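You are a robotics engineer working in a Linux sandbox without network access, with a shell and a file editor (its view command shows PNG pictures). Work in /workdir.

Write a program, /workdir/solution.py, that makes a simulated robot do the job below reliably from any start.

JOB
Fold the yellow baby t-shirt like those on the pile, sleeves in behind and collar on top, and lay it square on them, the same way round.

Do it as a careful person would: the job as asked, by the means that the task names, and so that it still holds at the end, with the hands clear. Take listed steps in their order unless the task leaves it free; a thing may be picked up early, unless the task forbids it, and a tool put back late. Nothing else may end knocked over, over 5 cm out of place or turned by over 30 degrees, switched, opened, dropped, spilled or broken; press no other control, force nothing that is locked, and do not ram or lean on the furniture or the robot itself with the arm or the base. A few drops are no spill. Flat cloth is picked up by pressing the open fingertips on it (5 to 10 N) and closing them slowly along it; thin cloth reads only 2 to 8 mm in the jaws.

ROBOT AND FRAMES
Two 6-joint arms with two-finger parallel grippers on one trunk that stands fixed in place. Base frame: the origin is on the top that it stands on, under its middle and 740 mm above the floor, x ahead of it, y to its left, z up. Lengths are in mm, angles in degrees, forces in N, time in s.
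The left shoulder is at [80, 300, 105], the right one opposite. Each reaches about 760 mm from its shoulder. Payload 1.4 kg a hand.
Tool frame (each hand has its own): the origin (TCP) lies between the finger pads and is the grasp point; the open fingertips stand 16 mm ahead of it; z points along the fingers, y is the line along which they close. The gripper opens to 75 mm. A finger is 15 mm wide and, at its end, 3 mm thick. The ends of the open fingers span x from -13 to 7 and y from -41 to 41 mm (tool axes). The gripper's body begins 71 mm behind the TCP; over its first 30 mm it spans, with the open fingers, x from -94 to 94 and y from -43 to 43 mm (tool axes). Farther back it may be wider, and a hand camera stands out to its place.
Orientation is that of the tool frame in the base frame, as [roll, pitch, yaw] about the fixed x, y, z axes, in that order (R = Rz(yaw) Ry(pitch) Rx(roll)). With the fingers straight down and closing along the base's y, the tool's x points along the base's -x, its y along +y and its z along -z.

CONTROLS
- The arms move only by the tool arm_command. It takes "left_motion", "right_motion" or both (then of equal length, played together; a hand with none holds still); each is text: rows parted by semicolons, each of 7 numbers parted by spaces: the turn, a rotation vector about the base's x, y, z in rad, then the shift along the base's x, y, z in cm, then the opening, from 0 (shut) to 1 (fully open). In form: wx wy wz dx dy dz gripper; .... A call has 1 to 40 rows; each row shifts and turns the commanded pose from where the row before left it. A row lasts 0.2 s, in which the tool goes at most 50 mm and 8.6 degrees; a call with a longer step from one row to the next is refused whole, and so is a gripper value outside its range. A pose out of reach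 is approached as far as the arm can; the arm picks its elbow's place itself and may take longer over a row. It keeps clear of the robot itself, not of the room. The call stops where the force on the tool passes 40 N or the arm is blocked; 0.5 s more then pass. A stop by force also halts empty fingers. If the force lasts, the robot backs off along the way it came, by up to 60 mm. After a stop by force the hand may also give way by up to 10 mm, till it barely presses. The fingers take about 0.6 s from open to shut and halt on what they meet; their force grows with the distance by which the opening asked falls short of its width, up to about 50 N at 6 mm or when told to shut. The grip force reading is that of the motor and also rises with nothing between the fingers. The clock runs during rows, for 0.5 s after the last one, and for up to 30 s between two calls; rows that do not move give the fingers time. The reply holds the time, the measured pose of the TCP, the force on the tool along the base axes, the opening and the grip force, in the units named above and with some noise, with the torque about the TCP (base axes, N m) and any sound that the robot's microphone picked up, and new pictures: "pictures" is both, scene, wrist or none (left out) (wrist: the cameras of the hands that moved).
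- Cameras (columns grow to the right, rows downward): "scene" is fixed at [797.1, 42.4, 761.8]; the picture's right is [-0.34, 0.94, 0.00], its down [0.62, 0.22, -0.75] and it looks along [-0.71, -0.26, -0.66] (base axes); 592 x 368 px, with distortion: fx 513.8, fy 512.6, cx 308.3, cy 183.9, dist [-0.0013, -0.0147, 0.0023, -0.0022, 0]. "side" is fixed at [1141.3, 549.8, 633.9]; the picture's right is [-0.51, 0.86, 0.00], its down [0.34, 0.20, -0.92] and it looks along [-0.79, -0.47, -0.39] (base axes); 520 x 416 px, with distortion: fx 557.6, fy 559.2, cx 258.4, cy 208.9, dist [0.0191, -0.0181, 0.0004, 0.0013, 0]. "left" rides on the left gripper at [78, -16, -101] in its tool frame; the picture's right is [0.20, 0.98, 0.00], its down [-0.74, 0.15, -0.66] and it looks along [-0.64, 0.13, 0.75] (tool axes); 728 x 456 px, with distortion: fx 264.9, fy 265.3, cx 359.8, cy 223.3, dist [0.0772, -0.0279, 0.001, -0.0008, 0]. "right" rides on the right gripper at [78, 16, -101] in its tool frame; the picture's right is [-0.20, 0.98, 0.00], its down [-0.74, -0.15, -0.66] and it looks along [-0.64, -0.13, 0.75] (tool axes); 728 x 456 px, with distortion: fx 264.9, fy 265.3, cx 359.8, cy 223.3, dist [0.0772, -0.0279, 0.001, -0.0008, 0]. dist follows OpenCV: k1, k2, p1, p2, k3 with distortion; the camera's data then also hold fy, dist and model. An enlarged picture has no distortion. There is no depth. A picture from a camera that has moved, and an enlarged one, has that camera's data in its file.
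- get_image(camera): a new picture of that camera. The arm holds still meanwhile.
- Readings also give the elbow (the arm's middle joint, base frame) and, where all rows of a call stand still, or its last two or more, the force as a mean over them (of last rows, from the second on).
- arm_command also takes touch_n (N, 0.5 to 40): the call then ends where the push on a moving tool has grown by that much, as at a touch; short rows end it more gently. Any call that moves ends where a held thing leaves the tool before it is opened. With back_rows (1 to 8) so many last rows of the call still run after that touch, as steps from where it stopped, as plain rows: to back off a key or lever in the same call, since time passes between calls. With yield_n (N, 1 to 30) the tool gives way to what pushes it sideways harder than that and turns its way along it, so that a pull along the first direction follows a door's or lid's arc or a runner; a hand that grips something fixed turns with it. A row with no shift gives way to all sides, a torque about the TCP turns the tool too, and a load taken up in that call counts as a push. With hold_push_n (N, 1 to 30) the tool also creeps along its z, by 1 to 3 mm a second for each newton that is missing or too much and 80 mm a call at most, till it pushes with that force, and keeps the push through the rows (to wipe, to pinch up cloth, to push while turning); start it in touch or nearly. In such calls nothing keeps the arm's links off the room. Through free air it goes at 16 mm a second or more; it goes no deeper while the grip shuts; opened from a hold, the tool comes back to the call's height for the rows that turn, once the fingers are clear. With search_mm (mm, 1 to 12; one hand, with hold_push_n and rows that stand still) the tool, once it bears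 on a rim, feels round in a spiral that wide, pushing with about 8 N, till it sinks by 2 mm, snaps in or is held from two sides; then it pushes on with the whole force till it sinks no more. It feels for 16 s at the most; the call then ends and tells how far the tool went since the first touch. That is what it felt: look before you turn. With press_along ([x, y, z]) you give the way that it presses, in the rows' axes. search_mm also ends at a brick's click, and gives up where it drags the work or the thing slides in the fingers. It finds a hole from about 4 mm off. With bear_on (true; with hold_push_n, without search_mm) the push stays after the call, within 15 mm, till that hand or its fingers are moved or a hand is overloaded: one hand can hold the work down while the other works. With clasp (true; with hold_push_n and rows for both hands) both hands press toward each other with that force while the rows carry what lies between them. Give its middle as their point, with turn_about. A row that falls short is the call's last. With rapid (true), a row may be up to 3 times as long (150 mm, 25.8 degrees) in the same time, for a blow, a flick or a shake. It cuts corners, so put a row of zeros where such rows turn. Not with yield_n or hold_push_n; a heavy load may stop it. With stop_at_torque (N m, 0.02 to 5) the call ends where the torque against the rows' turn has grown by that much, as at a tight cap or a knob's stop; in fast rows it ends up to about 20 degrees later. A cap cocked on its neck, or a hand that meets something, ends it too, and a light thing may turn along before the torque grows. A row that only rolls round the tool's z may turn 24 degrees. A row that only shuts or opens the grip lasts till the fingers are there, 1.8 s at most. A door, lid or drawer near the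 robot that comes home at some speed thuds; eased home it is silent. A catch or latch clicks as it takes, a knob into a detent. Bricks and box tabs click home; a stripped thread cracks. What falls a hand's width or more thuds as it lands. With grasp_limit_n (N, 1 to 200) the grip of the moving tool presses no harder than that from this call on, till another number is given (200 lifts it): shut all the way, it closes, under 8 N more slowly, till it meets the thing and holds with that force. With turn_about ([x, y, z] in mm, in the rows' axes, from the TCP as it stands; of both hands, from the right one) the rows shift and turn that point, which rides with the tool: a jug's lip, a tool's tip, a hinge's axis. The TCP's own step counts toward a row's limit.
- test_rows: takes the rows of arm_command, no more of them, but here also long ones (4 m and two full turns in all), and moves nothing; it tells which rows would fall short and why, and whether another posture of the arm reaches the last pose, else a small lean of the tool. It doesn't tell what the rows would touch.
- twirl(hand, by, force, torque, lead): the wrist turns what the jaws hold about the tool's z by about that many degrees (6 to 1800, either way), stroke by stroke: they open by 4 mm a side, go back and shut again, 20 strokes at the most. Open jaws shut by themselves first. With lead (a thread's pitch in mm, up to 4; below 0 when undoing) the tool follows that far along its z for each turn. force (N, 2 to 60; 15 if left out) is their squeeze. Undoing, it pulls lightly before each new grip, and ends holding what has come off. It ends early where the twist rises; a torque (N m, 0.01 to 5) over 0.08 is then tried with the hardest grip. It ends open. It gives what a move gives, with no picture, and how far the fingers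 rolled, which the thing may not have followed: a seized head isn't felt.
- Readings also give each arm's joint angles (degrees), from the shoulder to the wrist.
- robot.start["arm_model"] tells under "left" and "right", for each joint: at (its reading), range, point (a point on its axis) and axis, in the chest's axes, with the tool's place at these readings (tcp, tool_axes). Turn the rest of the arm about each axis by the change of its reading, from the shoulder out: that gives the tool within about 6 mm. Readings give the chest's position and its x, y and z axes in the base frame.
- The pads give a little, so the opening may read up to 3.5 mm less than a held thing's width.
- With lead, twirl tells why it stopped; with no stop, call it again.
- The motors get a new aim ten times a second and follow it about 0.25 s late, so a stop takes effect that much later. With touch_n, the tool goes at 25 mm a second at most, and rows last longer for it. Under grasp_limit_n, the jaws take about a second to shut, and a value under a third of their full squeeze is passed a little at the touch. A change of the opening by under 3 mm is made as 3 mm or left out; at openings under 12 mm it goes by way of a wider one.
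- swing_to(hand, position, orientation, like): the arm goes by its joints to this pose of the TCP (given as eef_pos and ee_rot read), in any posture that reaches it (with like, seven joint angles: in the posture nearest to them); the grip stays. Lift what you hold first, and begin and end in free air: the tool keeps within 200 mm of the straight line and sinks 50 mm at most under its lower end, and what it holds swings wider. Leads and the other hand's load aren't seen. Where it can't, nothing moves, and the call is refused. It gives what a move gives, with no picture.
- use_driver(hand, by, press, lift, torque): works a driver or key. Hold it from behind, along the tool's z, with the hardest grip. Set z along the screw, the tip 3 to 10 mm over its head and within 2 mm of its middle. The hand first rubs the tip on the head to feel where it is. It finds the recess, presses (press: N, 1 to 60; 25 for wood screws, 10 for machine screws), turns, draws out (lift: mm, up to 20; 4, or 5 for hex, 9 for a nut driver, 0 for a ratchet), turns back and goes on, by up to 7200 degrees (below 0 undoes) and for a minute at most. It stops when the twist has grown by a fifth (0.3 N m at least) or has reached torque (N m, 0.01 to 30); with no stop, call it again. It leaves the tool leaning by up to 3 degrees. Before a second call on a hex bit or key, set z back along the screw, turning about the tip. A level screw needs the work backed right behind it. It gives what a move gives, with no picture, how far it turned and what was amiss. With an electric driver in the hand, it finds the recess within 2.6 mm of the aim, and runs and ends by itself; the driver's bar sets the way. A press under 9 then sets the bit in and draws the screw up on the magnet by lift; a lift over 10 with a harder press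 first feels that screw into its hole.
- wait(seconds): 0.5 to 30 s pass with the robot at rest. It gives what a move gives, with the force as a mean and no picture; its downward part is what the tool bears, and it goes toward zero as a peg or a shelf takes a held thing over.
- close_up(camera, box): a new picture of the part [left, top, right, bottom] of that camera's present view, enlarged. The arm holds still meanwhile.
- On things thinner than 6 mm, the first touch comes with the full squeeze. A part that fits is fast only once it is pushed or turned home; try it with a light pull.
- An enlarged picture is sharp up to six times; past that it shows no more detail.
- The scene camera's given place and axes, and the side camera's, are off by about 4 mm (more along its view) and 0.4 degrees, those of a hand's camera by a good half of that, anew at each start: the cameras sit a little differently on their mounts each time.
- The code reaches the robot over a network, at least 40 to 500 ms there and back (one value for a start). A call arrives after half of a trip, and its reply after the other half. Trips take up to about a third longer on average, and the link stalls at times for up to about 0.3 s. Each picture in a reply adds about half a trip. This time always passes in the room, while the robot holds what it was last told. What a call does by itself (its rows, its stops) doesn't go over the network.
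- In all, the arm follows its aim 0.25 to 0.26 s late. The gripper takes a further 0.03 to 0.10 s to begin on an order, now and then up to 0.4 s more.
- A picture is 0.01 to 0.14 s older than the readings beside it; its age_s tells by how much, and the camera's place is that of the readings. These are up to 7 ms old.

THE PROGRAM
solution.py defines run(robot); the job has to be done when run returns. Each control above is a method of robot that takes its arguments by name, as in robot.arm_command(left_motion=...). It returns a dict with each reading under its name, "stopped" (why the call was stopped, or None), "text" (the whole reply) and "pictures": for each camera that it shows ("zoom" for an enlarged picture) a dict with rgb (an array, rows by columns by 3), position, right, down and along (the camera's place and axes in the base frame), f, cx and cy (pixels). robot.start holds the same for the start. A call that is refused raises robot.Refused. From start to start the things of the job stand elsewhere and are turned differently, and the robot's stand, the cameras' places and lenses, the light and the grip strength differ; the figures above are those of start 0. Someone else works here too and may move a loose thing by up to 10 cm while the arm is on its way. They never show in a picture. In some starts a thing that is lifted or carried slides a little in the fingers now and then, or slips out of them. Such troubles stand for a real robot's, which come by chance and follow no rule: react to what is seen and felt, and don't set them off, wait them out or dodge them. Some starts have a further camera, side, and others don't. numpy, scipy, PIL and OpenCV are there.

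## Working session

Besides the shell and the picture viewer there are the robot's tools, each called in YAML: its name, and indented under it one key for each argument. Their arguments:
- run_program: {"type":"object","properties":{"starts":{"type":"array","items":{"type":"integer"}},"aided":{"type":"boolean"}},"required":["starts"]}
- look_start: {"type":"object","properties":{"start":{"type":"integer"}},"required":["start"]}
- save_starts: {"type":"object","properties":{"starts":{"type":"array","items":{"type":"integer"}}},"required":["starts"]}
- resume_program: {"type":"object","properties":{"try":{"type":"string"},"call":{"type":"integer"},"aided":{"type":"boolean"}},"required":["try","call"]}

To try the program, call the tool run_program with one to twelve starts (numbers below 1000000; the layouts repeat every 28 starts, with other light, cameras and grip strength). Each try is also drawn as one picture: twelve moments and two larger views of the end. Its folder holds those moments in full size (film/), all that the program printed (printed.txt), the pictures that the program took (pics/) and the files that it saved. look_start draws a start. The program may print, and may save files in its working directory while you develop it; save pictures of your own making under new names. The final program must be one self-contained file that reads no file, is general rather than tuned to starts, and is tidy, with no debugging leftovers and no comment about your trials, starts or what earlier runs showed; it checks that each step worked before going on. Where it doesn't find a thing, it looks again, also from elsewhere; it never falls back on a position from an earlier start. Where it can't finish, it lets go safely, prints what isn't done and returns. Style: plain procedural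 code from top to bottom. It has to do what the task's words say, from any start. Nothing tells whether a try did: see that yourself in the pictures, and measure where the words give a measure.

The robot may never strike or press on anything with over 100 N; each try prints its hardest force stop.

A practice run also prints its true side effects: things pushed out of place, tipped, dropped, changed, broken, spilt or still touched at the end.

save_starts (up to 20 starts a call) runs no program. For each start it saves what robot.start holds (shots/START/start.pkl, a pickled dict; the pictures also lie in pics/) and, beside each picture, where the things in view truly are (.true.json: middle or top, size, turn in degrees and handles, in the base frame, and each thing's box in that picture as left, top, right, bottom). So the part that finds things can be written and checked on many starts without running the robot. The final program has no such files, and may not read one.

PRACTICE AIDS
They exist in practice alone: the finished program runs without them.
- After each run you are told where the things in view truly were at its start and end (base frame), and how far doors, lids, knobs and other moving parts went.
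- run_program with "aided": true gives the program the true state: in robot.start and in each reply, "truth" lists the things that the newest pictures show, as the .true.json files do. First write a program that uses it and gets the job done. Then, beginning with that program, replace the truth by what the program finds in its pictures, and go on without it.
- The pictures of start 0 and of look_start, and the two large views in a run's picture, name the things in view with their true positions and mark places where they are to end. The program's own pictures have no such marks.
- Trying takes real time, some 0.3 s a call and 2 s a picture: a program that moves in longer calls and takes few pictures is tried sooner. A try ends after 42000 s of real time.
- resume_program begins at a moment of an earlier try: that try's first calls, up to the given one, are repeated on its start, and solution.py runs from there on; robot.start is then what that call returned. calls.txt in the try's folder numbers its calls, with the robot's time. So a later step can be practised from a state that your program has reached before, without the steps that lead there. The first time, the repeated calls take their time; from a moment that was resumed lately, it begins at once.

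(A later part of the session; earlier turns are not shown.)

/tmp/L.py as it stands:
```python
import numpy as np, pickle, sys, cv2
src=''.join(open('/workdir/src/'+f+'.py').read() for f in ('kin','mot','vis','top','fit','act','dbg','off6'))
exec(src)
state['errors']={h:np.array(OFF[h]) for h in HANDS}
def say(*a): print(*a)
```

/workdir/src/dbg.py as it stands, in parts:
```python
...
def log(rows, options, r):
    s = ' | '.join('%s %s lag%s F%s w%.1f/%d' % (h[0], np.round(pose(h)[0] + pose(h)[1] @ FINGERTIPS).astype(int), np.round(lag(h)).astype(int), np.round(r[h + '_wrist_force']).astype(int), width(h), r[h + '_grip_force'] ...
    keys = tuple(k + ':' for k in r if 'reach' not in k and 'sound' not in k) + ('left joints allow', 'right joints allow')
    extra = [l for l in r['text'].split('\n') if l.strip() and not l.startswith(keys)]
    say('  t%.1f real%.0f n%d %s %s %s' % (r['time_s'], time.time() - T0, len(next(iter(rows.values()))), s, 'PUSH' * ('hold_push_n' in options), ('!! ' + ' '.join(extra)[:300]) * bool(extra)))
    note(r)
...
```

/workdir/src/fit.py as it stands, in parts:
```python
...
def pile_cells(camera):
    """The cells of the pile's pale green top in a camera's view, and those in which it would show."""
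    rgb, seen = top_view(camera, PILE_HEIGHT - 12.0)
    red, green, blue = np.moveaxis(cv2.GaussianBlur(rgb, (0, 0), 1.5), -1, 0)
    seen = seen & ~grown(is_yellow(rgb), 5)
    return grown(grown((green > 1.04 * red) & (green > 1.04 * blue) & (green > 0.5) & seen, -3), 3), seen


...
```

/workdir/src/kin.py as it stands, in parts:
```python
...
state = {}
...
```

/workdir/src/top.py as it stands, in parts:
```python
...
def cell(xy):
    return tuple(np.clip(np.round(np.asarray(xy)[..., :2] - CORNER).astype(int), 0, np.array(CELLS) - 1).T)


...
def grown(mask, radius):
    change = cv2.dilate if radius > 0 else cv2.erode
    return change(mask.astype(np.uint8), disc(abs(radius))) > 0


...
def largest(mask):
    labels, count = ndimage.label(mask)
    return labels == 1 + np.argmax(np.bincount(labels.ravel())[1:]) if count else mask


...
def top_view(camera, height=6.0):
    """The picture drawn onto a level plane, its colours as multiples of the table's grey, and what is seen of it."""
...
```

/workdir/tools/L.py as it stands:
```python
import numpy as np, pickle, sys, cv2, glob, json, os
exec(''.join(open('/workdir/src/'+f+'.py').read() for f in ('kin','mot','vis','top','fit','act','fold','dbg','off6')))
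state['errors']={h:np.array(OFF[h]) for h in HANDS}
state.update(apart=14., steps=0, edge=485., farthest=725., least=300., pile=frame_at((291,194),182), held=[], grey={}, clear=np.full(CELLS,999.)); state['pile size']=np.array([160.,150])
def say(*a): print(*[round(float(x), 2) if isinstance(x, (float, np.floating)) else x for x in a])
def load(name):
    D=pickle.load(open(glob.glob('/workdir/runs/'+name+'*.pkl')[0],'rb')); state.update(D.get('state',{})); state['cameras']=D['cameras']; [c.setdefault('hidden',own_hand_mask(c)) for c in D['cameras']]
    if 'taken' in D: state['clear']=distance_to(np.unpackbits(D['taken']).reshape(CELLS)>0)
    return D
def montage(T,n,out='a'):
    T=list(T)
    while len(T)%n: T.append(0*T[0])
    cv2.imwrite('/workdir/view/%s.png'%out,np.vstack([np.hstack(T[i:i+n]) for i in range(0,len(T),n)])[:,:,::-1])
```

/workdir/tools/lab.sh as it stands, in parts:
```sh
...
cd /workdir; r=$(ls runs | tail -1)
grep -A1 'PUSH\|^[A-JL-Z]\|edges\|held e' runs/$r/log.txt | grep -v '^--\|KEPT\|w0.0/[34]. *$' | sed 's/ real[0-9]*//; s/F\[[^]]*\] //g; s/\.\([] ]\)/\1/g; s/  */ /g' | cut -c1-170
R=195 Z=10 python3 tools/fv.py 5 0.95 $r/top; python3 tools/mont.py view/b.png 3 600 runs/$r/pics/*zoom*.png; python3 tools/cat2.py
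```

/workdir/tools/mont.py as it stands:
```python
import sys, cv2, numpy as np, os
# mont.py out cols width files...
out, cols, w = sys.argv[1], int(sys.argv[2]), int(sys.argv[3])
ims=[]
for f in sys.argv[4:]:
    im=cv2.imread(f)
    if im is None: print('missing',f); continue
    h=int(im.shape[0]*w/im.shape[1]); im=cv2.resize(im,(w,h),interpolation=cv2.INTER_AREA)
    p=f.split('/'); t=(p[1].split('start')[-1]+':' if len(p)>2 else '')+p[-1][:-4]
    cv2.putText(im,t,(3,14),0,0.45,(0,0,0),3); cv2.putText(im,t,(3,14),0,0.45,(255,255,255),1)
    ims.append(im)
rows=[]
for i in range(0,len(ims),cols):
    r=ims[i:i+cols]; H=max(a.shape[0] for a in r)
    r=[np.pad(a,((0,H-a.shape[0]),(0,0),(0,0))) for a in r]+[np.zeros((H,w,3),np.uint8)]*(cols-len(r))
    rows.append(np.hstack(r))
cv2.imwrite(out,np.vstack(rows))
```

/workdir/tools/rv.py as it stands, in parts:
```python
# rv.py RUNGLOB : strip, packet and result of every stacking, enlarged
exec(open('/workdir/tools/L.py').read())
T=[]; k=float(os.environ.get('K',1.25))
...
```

View /workdir/view/a.png

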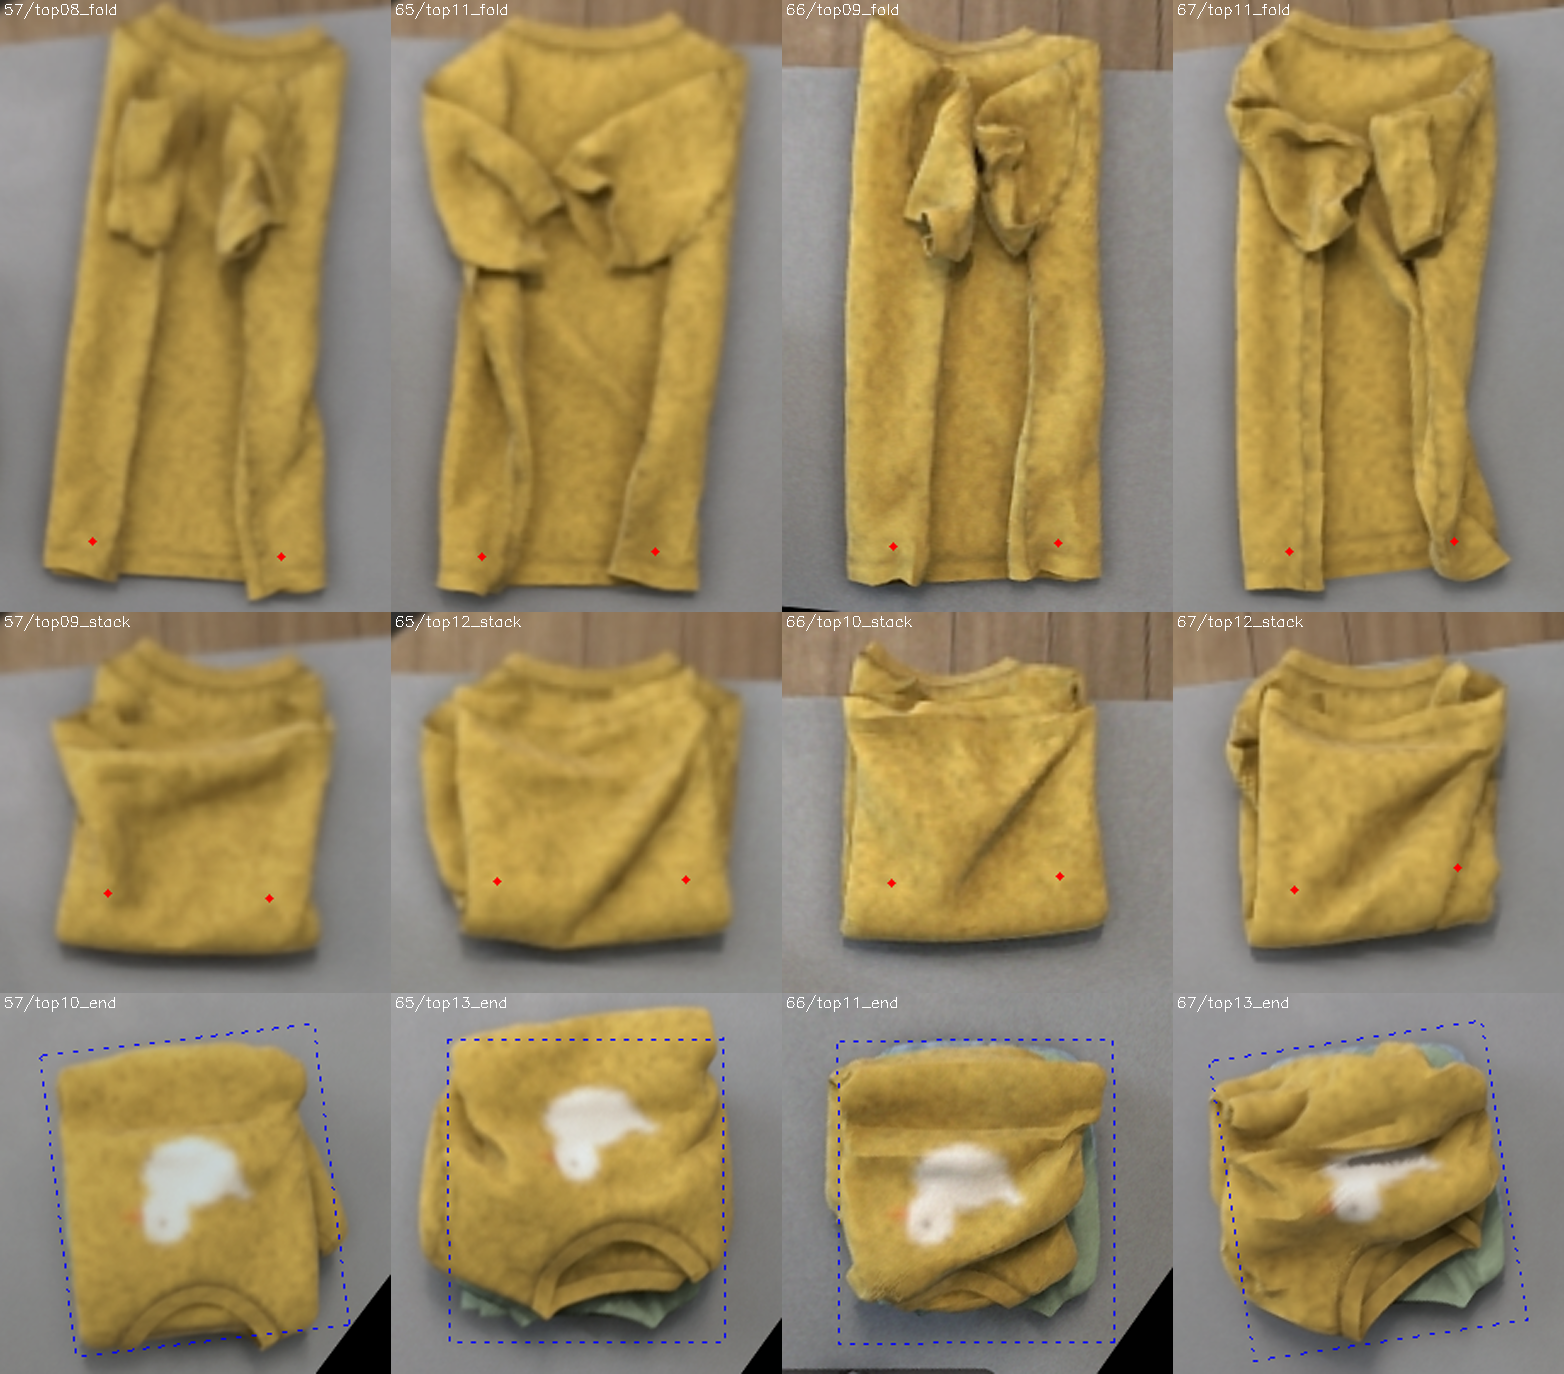

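View /workdir/view/b.png

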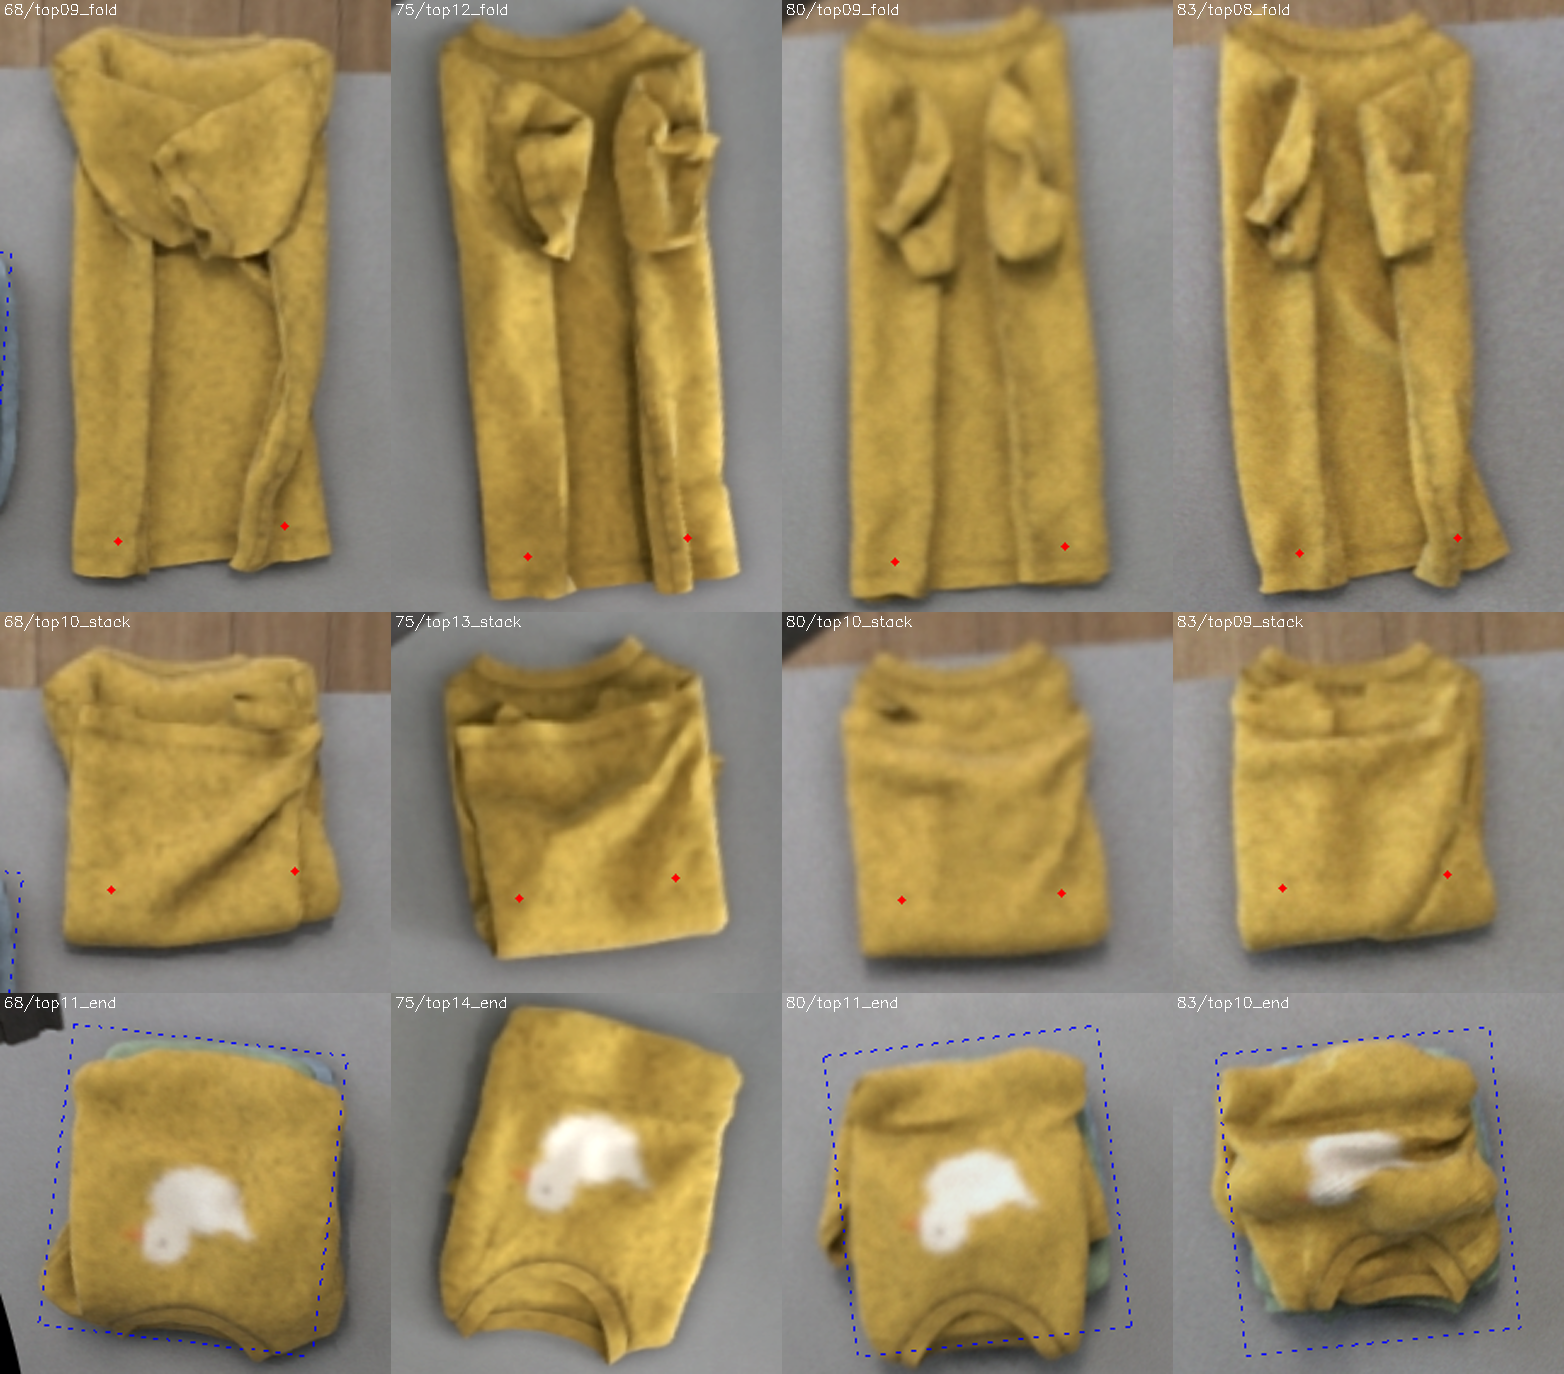

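```bash
cd /workdir; for r in 065_start1 066_start57 066_start65 066_start68 066_start80 066_start60 066_start66 066_start67 066_start83; do echo $r; f=runs/$r/log.txt; if grep -q 'pile now' $f; then grep -m1 -B2 -A3 'pile now' $f; else grep -A5 PUSH $f | head -6; fi | sed 's/ real[0-9]*//; s/  */ /g; s/F\[[^]]*\]//g' | cut -c1-150; done; cat src/e31.py
```

```text
065_start1
 t311.4 n10 r [ 336 -101 2] lag[ 1 -7 -5]  w8.4/16 | l [327 -4 1] lag[-4 3 -5]  w7.6/16 PUSH 
 t315.1 n14 r [393 136 244] lag[3 1 0]  w7.4/11 | l [386 255 238] lag[-4 2 4]  w7.2/13 
 t316.9 n3 r [237 115 165] lag[0 2 0]  w7.2/11 | l [226 234 163] lag[-3 4 1]  w7.2/13 
AT landed neck [67. 25.] 43 corners [(27, 29, 60), (-1, -64, 61), (28, -39, 108), (18, 57, 85)] 193.0
 t319.8 n1 r [226 114 135] lag[0 2 3]  w7.2/10 | l [217 233 134] lag[-6 3 1]  w7.0/13 
AT down neck [67. 25.] 42 corners [(18, 26, 44), (-5, -71, 46), (26, -40, 87), (13, 53, 71)] 163.0
066_start57
 t294.3 n10 r [352 -71 5] lag[-5 -6 -5]  w6.8/42 | l [350 7 1] lag[-1 2 -5]  w7.8/19 PUSH 
 t298.0 n14 r [341 141 242] lag[-1 -2 0]  w6.7/41 | l [332 239 241] lag[-4 2 -1]  w7.2/18 
 pile now [278. 184.] -174.07 [17863, 9372, 4362]
 t301.2 n3 r [186 120 160] lag[-5 0 3]  w6.7/40 | l [172 217 163] lag[-3 6 0]  w7.2/18 
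 t303.6 n7 r [331 137 66] lag[-4 0 6]  w6.5/41 | l [319 237 67] lag[-4 2 1]  w7.0/16 
 t305.4 n5 r [362 140 119] lag[-1 1 11]  w36.5/0 | l [350 241 120] lag[-1 3 4]  w35.9/0 
066_start65
 t338.0 n10 r [364 -95 1] lag[-3 -7 -5]  w8.5/23 | l [361 -1 6] lag[-4 6 -5]  w8.5/48 PUSH 
 t341.2 n13 r [348 134 233] lag[ 0 -1 1]  w8.3/22 | l [350 249 229] lag[-3 3 1]  w8.3/47 
 pile now [292. 196.] -179.21 [3634, 18394, 3713]
 t343.2 n3 r [192 132 164] lag[-4 1 0]  w8.1/21 | l [188 246 160] lag[-1 5 2]  w8.3/46 
 t345.2 n7 r [333 134 71] lag[-3 0 1]  w7.7/20 | l [332 248 64] lag[-2 4 2]  w8.1/46 
 t347.0 n5 r [366 132 127] lag[-2 1 6]  w36.4/0 | l [366 250 116] lag[-2 2 5]  w36.2/0 
066_start68
 t321.9 n10 r [311 -82 5] lag[-3 -8 -5]  w6.8/11 | l [303 5 1] lag[-5 8 -5]  w6.4/23 PUSH 
 t325.7 n14 r [297 94 247] lag[-1 -3 -1]  w5.9/7 | l [312 206 241] lag[-3 1 3]  w6.2/22 
 pile now [237. 162.] 175.58 [24046, 14247, 7213]
 t329.1 n3 r [141 111 158] lag[-3 -1 4]  w5.9/6 | l [150 218 165] lag[ 0 7 -2]  w6.0/22 
 t331.9 n7 r [273 94 70] lag[-3 0 1]  w3.9/58 | l [283 207 66] lag[1 3 1]  w6.0/21 
 t333.8 n5 r [311 99 134] lag[-6 -9 -1]  w35.9/0 | l [320 202 119] lag[-2 4 3]  w36.3/0 
066_start80
 t292.6 n10 r [355 -90 3] lag[ 0 -4 -5]  w7.8/16 | l [355 -16 5] lag[-7 12 -5]  w7.3/19 PUSH 
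 t296.6 n17 r [371 216 244] lag[2 3 1]  w7.3/13 | l [365 312 232] lag[-3 8 8]  w7.0/18 
 pile now [284. 261.] -173.57 [6585, 14137, 845]
 t298.4 n3 r [220 200 163] lag[-6 1 2]  w7.3/12 | l [209 295 155] lag[-7 7 6]  w7.0/18 
 t300.5 n7 r [332 213 72] lag[-1 1 1]  w7.3/12 | l [319 308 58] lag[0 7 7]  w7.0/17 
 t302.2 n5 r [366 217 124] lag[-1 1 4]  w35.8/0 | l [355 315 111] lag[-2 4 8]  w36.4/0 
066_start60
 t240.0 n10 r [320 -80 3] lag[ 1 -8 -5]  w8.2/17 | l [306 -2 3] lag[-3 7 -5]  w7.4/21 PUSH 
 t243.4 n14 r [355 183 244] lag[1 2 0]  w7.2/11 | l [348 288 238] lag[-3 1 3]  w7.2/19 
 pile now [233. 226.] -172.88 [23863, 12536, 8827]
 t245.4 n3 r [201 167 162] lag[-4 2 2]  w7.0/10 | l [188 269 160] lag[-3 3 2]  w7.2/19 
 t247.4 n7 r [286 178 71] lag[-3 0 0]  w7.0/10 | l [274 280 65] lag[0 3 2]  w7.0/17 
 t249.2 n5 r [318 179 127] lag[0 2 5]  w36.5/0 | l [311 284 118] lag[-3 2 3]  w35.8/0 
066_start66
 t294.1 n10 r [317 -84 3] lag[ -5 -10 -5]  w7.0/20 | l [312 -4 2] lag[-1 5 -5]  w8.2/17 PUSH 
 t297.3 n13 r [342 171 229] lag[ 1 -4 1]  w7.0/20 | l [343 274 223] lag[-1 -1 4]  w7.5/14 
 pile now [226. 223.] -178.22 [24865, 19344, 4282]
 t299.2 n3 r [186 165 165] lag[-3 0 -2]  w6.9/20 | l [184 266 161] lag[-2 6 0]  w7.3/13 
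 t301.4 n8 r [270 167 71] lag[-6 -1 0]  w6.8/18 | l [265 271 65] lag[-2 2 2]  w7.3/12 
 t303.1 n5 r [305 170 129] lag[-6 -4 3]  w35.9/0 | l [298 272 119] lag[-1 1 3]  w36.1/0 
066_start67
 t362.7 n10 r [358 -94 0] lag[-3 -5 -5]  w7.6/20 | l [346 -18 2] lag[-5 9 -5]  w7.2/20 PUSH 
 t366.6 n16 r [369 223 231] lag[-1 8 1]  w7.3/18 | l [355 333 220] lag[-2 1 7]  w6.5/15 
 pile now [247. 268.] -172.01 [21015, 20541, 1847]
 t368.5 n3 r [219 206 163] lag[-8 1 2]  w7.3/18 | l [197 308 155] lag[-3 2 6]  w6.5/15 
 t370.5 n7 r [294 216 72] lag[-3 3 0]  w7.3/18 | l [278 321 60] lag[-3 1 4]  w6.5/15 
 t372.2 n5 r [326 224 121] lag[-1 1 9]  w36.3/0 | l [313 325 113] lag[-3 3 7]  w35.7/0 
066_start83
 t265.8 n10 r [350 -77 0] lag[-3 -8 -5]  w7.6/21 | l [343 0 4] lag[-4 8 -5]  w8.3/22 PUSH 
 t269.5 n16 r [356 213 229] lag[4 3 4]  w7.0/17 | l [353 317 223] lag[-4 4 4]  w7.9/20 
 pile now [256. 258.] -174.18 [14644, 18341, 1315]
 t271.2 n3 r [205 202 167] lag[-4 -2 -2]  w6.8/16 | l [191 302 157] lag[-2 2 5]  w7.7/20 
 t273.1 n7 r [299 210 68] lag[-2 0 4]  w6.8/16 | l [289 313 62] lag[-3 1 3]  w7.6/18 
 t274.8 n5 r [333 214 124] lag[-3 0 8]  w36.2/0 | l [322 317 113] lag[-2 0 7]  w35.6/0 
HOVERS = (60.0,)
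def tell(tag):
    t = state.get('truth'); say("AT", tag, "neck", into(state["pile"], t['neck'][:2]), round(t['neck'][2]), "corners", [(*into(state["pile"], c[:2]).round().astype(int).tolist(), round(c[2])) for c in t['own_corners']], t['top_z'])

def run(robot):
    resume(robot); goal = state["pile"]; goal = (out_of(goal, (-11.0, 0.0)), goal[1])
    cameras, mask = find_things(18.0); packet, size, fill = packet_in(mask, 0.0); say("PACKET", packet[0], heading(packet[1][0]), size, fill)
    plan = first_plan(turnings(mask, packet, size[0], goal, True))
    if not grab(plan, mask): return
    carry(plan, 0, 3, rest=2)
    carry(plan, 3, 6, speed=140.0, pictures="scene"); tell("landed"); zoom(at(goal[0], 80), 260)
    carry(plan, 6, 7, pictures="scene"); tell("down"); zoom(at(goal[0], 80), 260)
    carry(plan, 7, 10, pictures="scene"); tell("arc"); zoom(at(goal[0], 60), 220)
    finish(plan, 10)
    cameras, mask = find_things(58.0); keep(None, mask); zoom(at(goal[0], 50), 200); tell("end")
    say("RESULT", np.percentile(into(state["pile"], points_of(mask)), [0.2, 99.8], axis=0).T.ravel(), collar_in(cameras, mask, 65.0, [heading(goal[1][0])])[1])
```

```bash
cd /workdir; python3 tools/mont.py view/a.png 5 340 runs/066_start61/top*.png;  python3 tools/mont.py view/b.png 5 340 runs/066_start79/top*.png
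```

```text
(no output)
```

View /workdir/view/a.png

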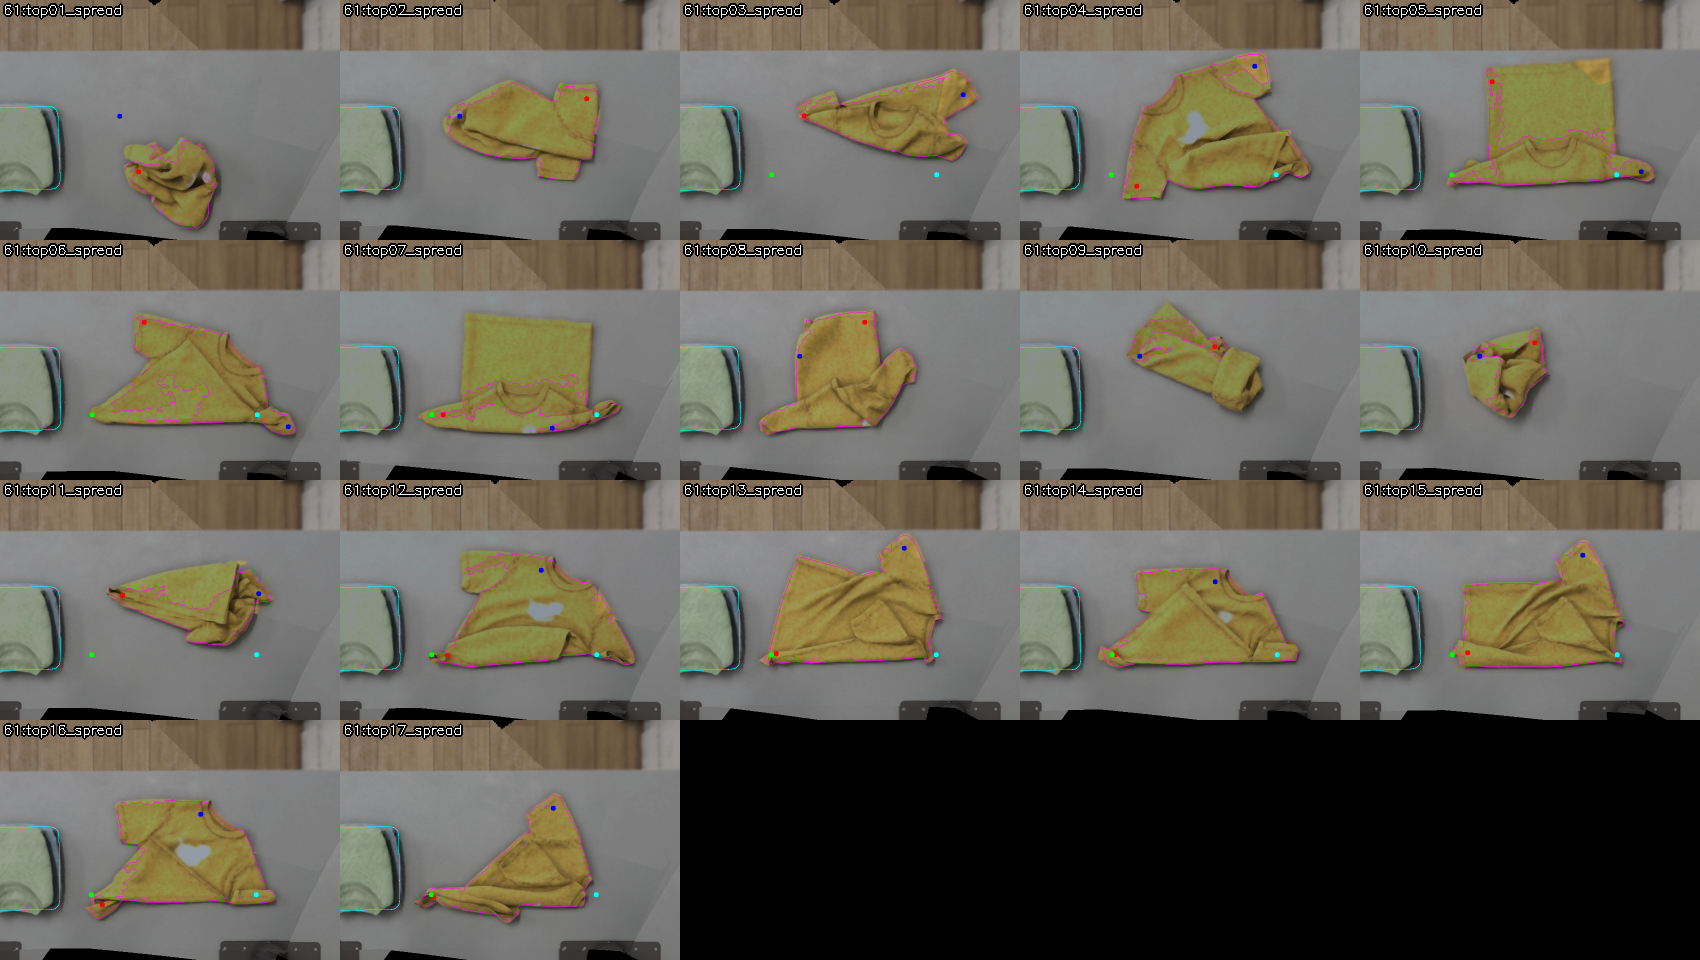

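View /workdir/view/b.png

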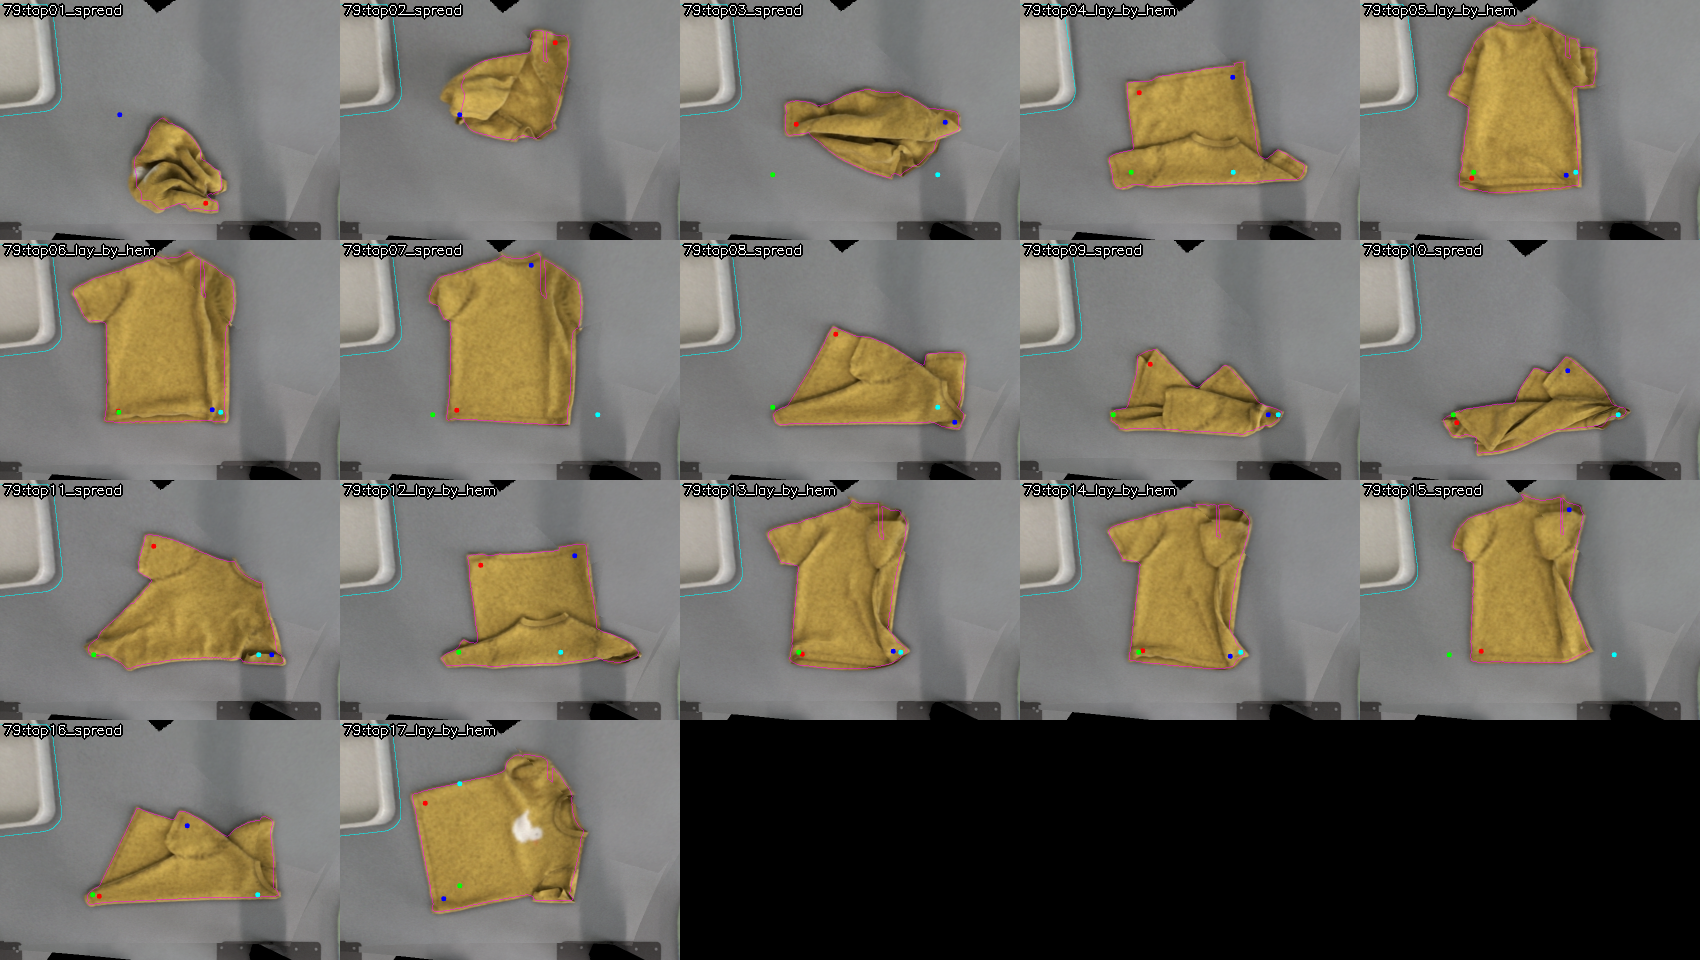

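```bash
cd /workdir; cat > tools/col.py <<'E'
exec(open('/workdir/tools/L.py').read())
np.set_printoptions(precision=0)
for d in sorted(sum((glob.glob('/workdir/runs/'+a) for a in sys.argv[1:]),[])):
    F=sorted(glob.glob(d+'/top05*.pkl'))
    if not F: continue
    D=load(F[0][14:-4]); o=''
    for c in D['cameras'][:2]:
        rgb,seen=top_view(c,8); L=np.log(rgb)*100; rg,gb=L[...,0]-L[...,1],L[...,1]-L[...,2]
        m=grown(largest(grown(seen&(gb>45),-2)),-6); p=grown(largest(pile_cells(c)[0]),-15); fl=seen.copy(); fl[:cell([state['edge']+30,0])[0]]=False; fl[:,:450]=False;  fl[:,800:]=False
        P=lambda a,m,q:np.percentile(a[m],q) if m.sum()>50 else np.zeros(len(q))
        o+=' | %s %s rg%s gb%s pile %s%s fl %s%s'%(c['hand'][0],c['grey'],P(rg,m,[1,50]),P(gb,m,[1,50]),P(rg,p,[99]),P(gb,p,[99]),P(rg,fl,[50]),P(gb,fl,[99]))
    print(d[14:].replace('_start','/'),o.replace('.',''))
E
python3 tools/col.py '066*' '061*'; python3 - <<'E'
exec(open('/workdir/tools/L.py').read())
D=load('066_start79/top07'); T=[c['rgb'] for c in D['cameras']]; print([c['hand'] for c in D['cameras']]); D=load('066_start61/top07'); T+=[c['rgb'] for c in D['cameras'][:2]]; montage(T,2)
E
grep calibrated runs/066_start79/log.txt | cut -c1-250
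```

```text
061/28  | r [124 116 107] rg[16 19] gb[63 73] pile [-8][19] fl [18][25] | l [147 140 133] rg[17 19] gb[65 73] pile [-9][20] fl [21][30]
061/29  | r [137 125 109] rg[17 19] gb[65 76] pile [-8][21] fl [20][30] | l [132 124 111] rg[18 20] gb[64 74] pile [-8][20] fl [22][35]
061/32  | r [135 123 114] rg[16 19] gb[58 74] pile [-9][20] fl [19][30] | l [146 136 124] rg[17 19] gb[62 72] pile [-8][20] fl [22][35]
061/33  | r [163 157 149] rg[17 19] gb[65 71] pile [-8][19] fl [18][27] | l [140 133 126] rg[18 19] gb[66 73] pile [-9][20] fl [22][32]
061/37  | r [127 128 120] rg[17 19] gb[67 74] pile [-7][21] fl [15][27] | l [141 130 117] rg[16 19] gb[66 74] pile [-7][21] fl [19][34]
061/39  | r [127 122 116] rg[16 20] gb[55 75] pile [-7][23] fl [16][26] | l [138 135 131] rg[16 20] gb[57 74] pile [-8][20] fl [18][28]
061/42  | r [134 126 112] rg[17 19] gb[67 73] pile [0][0] fl [-1][5] | l [130 125 111] rg[16 19] gb[65 73] pile [0][0] fl [-2][0]
061/46  | r [150 147 146] rg[17 19] gb[66 73] pile [-8][20] fl [18][26] | l [142 132 127] rg[17 20] gb[65 73] pile [-7][21] fl [22][33]
061/47  | r [153 143 131] rg[16 19] gb[57 72] pile [0][0] fl [2][10] | l [149 139 130] rg[15 19] gb[57 73] pile [0][0] fl [-2][8]
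061/50  | r [128 123 119] rg[17 20] gb[67 73] pile [-7][20] fl [17][26] | l [137 128 124] rg[16 19] gb[67 74] pile [-8][21] fl [19][30]
061/54  | r [134 133 124] rg[17 19] gb[68 74] pile [-8][20] fl [18][27] | l [141 134 124] rg[17 19] gb[68 73] pile [-9][20] fl [21][34]
066/57  | r [143 133 121] rg[17 19] gb[69 74] pile [-7][20] fl [18][29] | l [151 141 131] rg[16 19] gb[68 73] pile [-8][20] fl [22][34]
066/60  | r [154 148 140] rg[18 19] gb[66 72] pile [-8][19] fl [18][26] | l [144 137 127] rg[18 20] gb[67 72] pile [-7][19] fl [22][32]
066/61  | r [233 220 207] rg[-6  2] gb[62 70] pile [-5][18] fl [16][26] | l [176 169 160] rg[17 19] gb[63 71] pile [-7][18] fl [20][30]
066/63  | r [121 117 113] rg[16 19] gb[63 73] pile [0][0] fl [-1][6] | l [133 133 129] rg[17 20] gb[60 71] pile [0][0] fl [-2][1]
066/65  | r [157 146 130] rg[18 19] gb[64 74] pile [-8][20] fl [17][27] | l [148 140 125] rg[18 19] gb[66 74] pile [-8][21] fl [21][32]
066/66  | r [135 133 126] rg[16 19] gb[63 75] pile [-7][24] fl [15][26] | l [126 121 113] rg[15 20] gb[64 75] pile [-7][22] fl [19][32]
066/67  | r [154 147 137] rg[17 19] gb[65 72] pile [-8][20] fl [18][28] | l [151 144 137] rg[18 20] gb[67 72] pile [-7][19] fl [21][33]
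066/68  | r [157 146 134] rg[17 19] gb[65 72] pile [-8][19] fl [18][27] | l [149 141 133] rg[18 19] gb[65 73] pile [-8][20] fl [22][33]
066/75  | r [117 115 111] rg[17 20] gb[65 73] pile [0][0] fl [1][8] | l [110 102  98] rg[15 18] gb[67 75] pile [0][0] fl [-3][9]
066/79  | r [109 103  96] rg[17 20] gb[68 76] pile [0][0] fl [1][9] | l [111 107 102] rg[17 20] gb[64 76] pile [0][0] fl [-1][8]
066/80  | r [122 117 109] rg[18 20] gb[66 74] pile [-7][19] fl [20][28] | l [148 143 135] rg[18 19] gb[66 72] pile [-8][19] fl [22][31]
066/83  | r [136 130 121] rg[17 20] gb[65 73] pile [-6][20] fl [17][26] | l [162 152 142] rg[16 19] gb[65 72] pile [-7][19] fl [20][30]
['right', 'left', 'right', 'left']
calibrated left [0. 0. 1.] [-0.1, -0.2, -0.6, -5.5, 0.2, 1.4, -24.8, -2.1, 1.7, -0.2, -0.1, 0.0, -0.9, -1.0, -1.5]
calibrated right [1. 1. 1. 1. 1. 1. 1. 1. 1. 1. 1. 2. 2.] [-0.4, 1.1, 0.2, 0.1, 1.8, 3.1, 3.3, -5.9, -3.2, 0.1, -0.1, -0.0, 2.4, 1.7, -7.2]
```

View /workdir/view/a.png

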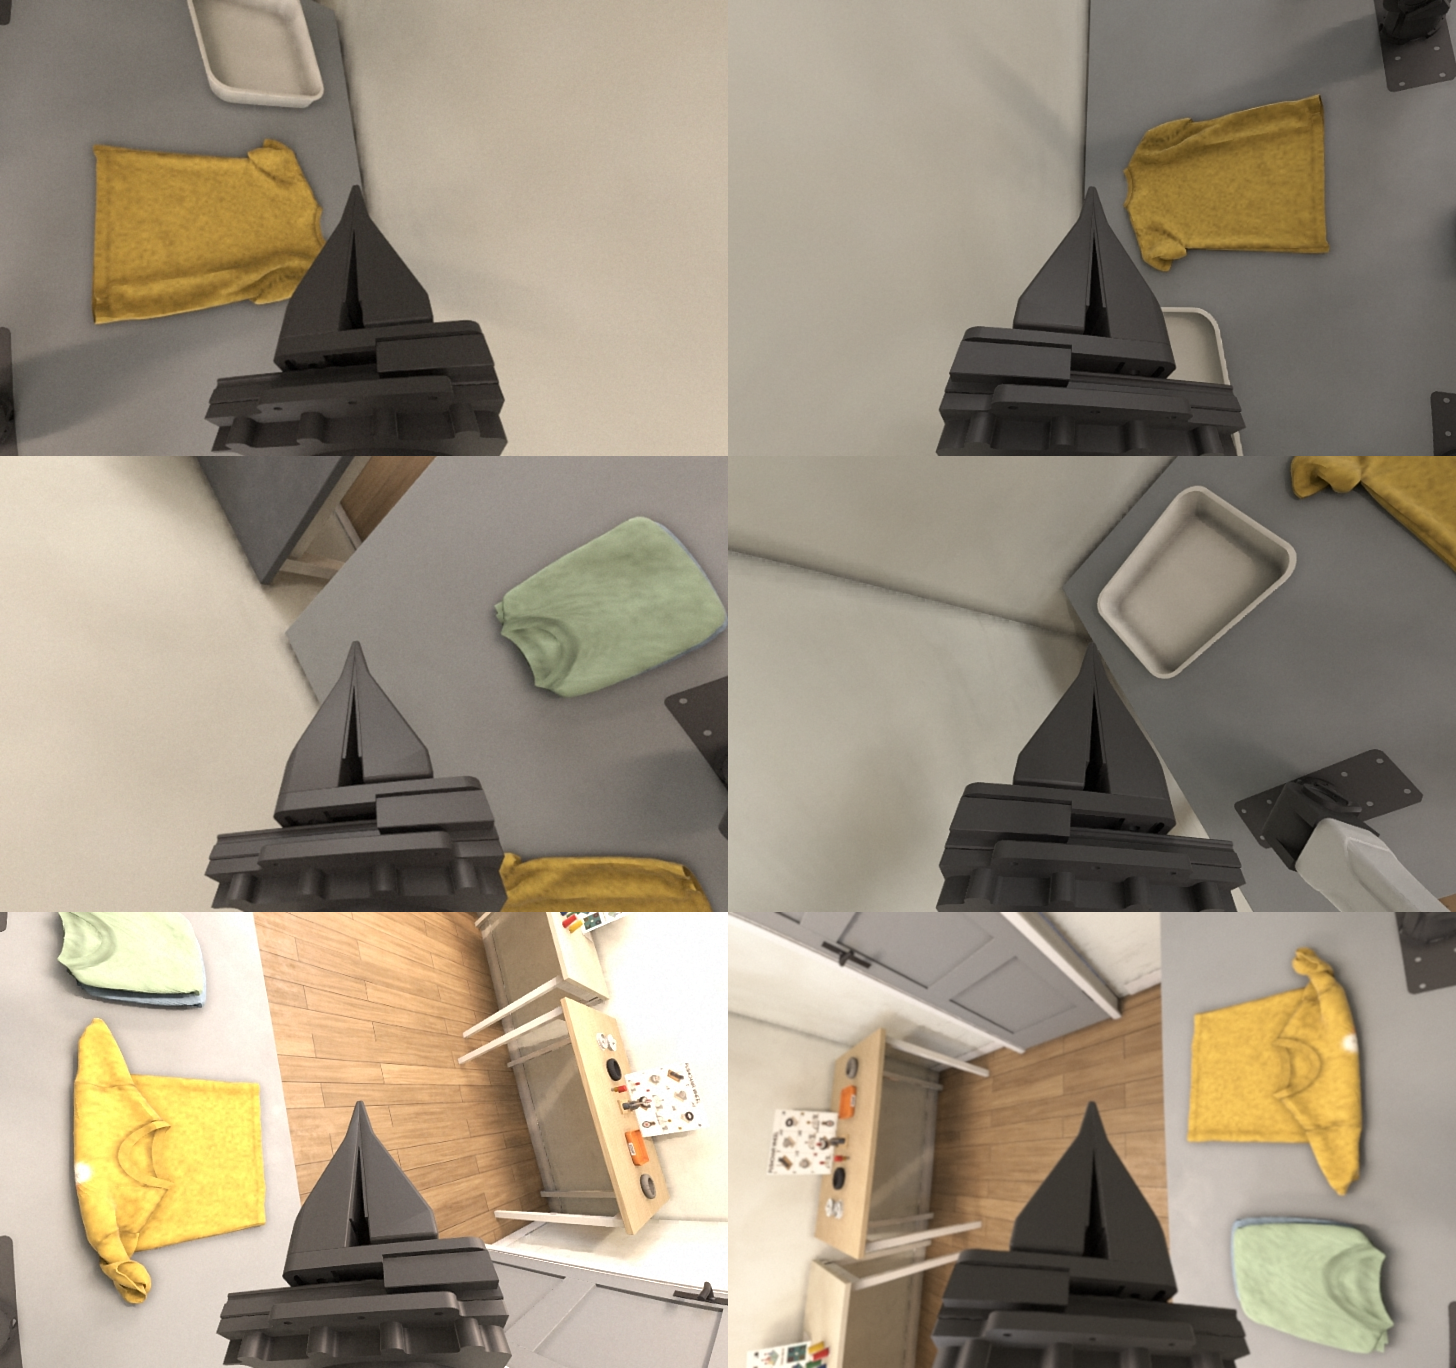

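```bash
cd /workdir; for d in runs/066* runs/061*; do echo -n "${d:5} "; grep calibrated $d/log.txt | awk -F'[][]' '{n=split($2,a," "); printf "%d(max %s) ", n, a[n]}'; echo -n '; '; done; echo; cat tools/recal.py; python3 tools/mont.py view/a.png 3 600 $(ls runs/066_start79/pics/0*_left.png | sed -n 2,11p)
```

```text
066_start57 13(max 3.) 12(max 1.) ; 066_start60 13(max 2.) 13(max 6.) ; 066_start61 8(max 1.) 12(max 3.) ; 066_start63 7(max 1.) 12(max 2.) ; 066_start65 12(max 5.) 9(max 1.) ; 066_start66 12(max 4.) 12(max 4.) ; 066_start67 13(max 3.) 13(max 2.) ; 066_start68 6(max 1.) 13(max 2.) ; 066_start75 8(max 3.) 13(max 4.) ; 066_start79 3(max 1.) 13(max 2.) ; 066_start80 9(max 3.) 9(max 1.) ; 066_start83 13(max 3.) 12(max 2.) ; 061_start28 15(max -3.14) 15(max -6.16) ; 061_start29 15(max -5.2) 15(max -3.71) ; 061_start32 15(max -0.61) 15(max -25.95) ; 061_start33 15(max -1.77) 15(max -8.34) ; 061_start35 15(max -1.67) 15(max -3.71) ; 061_start37 15(max -4.88) 15(max -8.89) ; 061_start39 15(max -3.18) 15(max -4.78) ; 061_start42 15(max -1.16) 15(max -4.14) ; 061_start46 15(max -4.56) 15(max -3.24) ; 061_start47 15(max -5.09) 15(max -5.43) ; 061_start50 15(max 1.03) 15(max -6.64) ; 061_start54 15(max -3.99) 15(max -7.72) ; 
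# replays the calibration of runs from their saved pictures
exec(open('/workdir/tools/L.py').read())
import multiprocessing as mp
S=pickle.load(open('/workdir/shots/0/start.pkl','rb'))
def reply_of(d,n):
    r=dict(pictures={})
    for h in HANDS:
        j=json.load(open('%s/pics/%03d_%s.json'%(d,n,h))); j['rgb']=cv2.imread('%s/pics/%03d_%s.png'%(d,n,h))[:,:,::-1].copy()
        p0,R0=reading(h,S); c0=S['pictures'][h]; A0=camera_from(c0)['axes']; A=camera_from(j)['axes']
        T=A.T@A0; r[h+'_eef_pos']=np.array(j['position'])-T@(c0['position']-p0); r[h+'_ee_rot']=Rotation.from_matrix(T@R0).as_euler('xyz',degrees=True); r[h+'_width']=0.0; r['pictures'][h]=j
    return r
def numbers(d): return sorted(int(os.path.basename(f)[:-9]) for f in glob.glob(d+'/pics/*_left.png'))
def job(d):
    global views_from, say
    N=iter(numbers(d)[1:]); out=[]
    def views_from(g): state['last']=reply_of(d,next(N))
    say=lambda *a: out.append(' '.join(str(round(x,2) if isinstance(x,float) else x) for x in a)[11:150])
    state['errors']={h:np.zeros(15) for h in HANDS}
    ok=calibrate(); return d[14:],ok,out
if __name__=='__main__':
    for d,ok,out in mp.Pool(2).map(job,sorted(sum((glob.glob('/workdir/runs/'+a) for a in sys.argv[1:]),[]))):
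        for o in out: print(d,ok,o)
```

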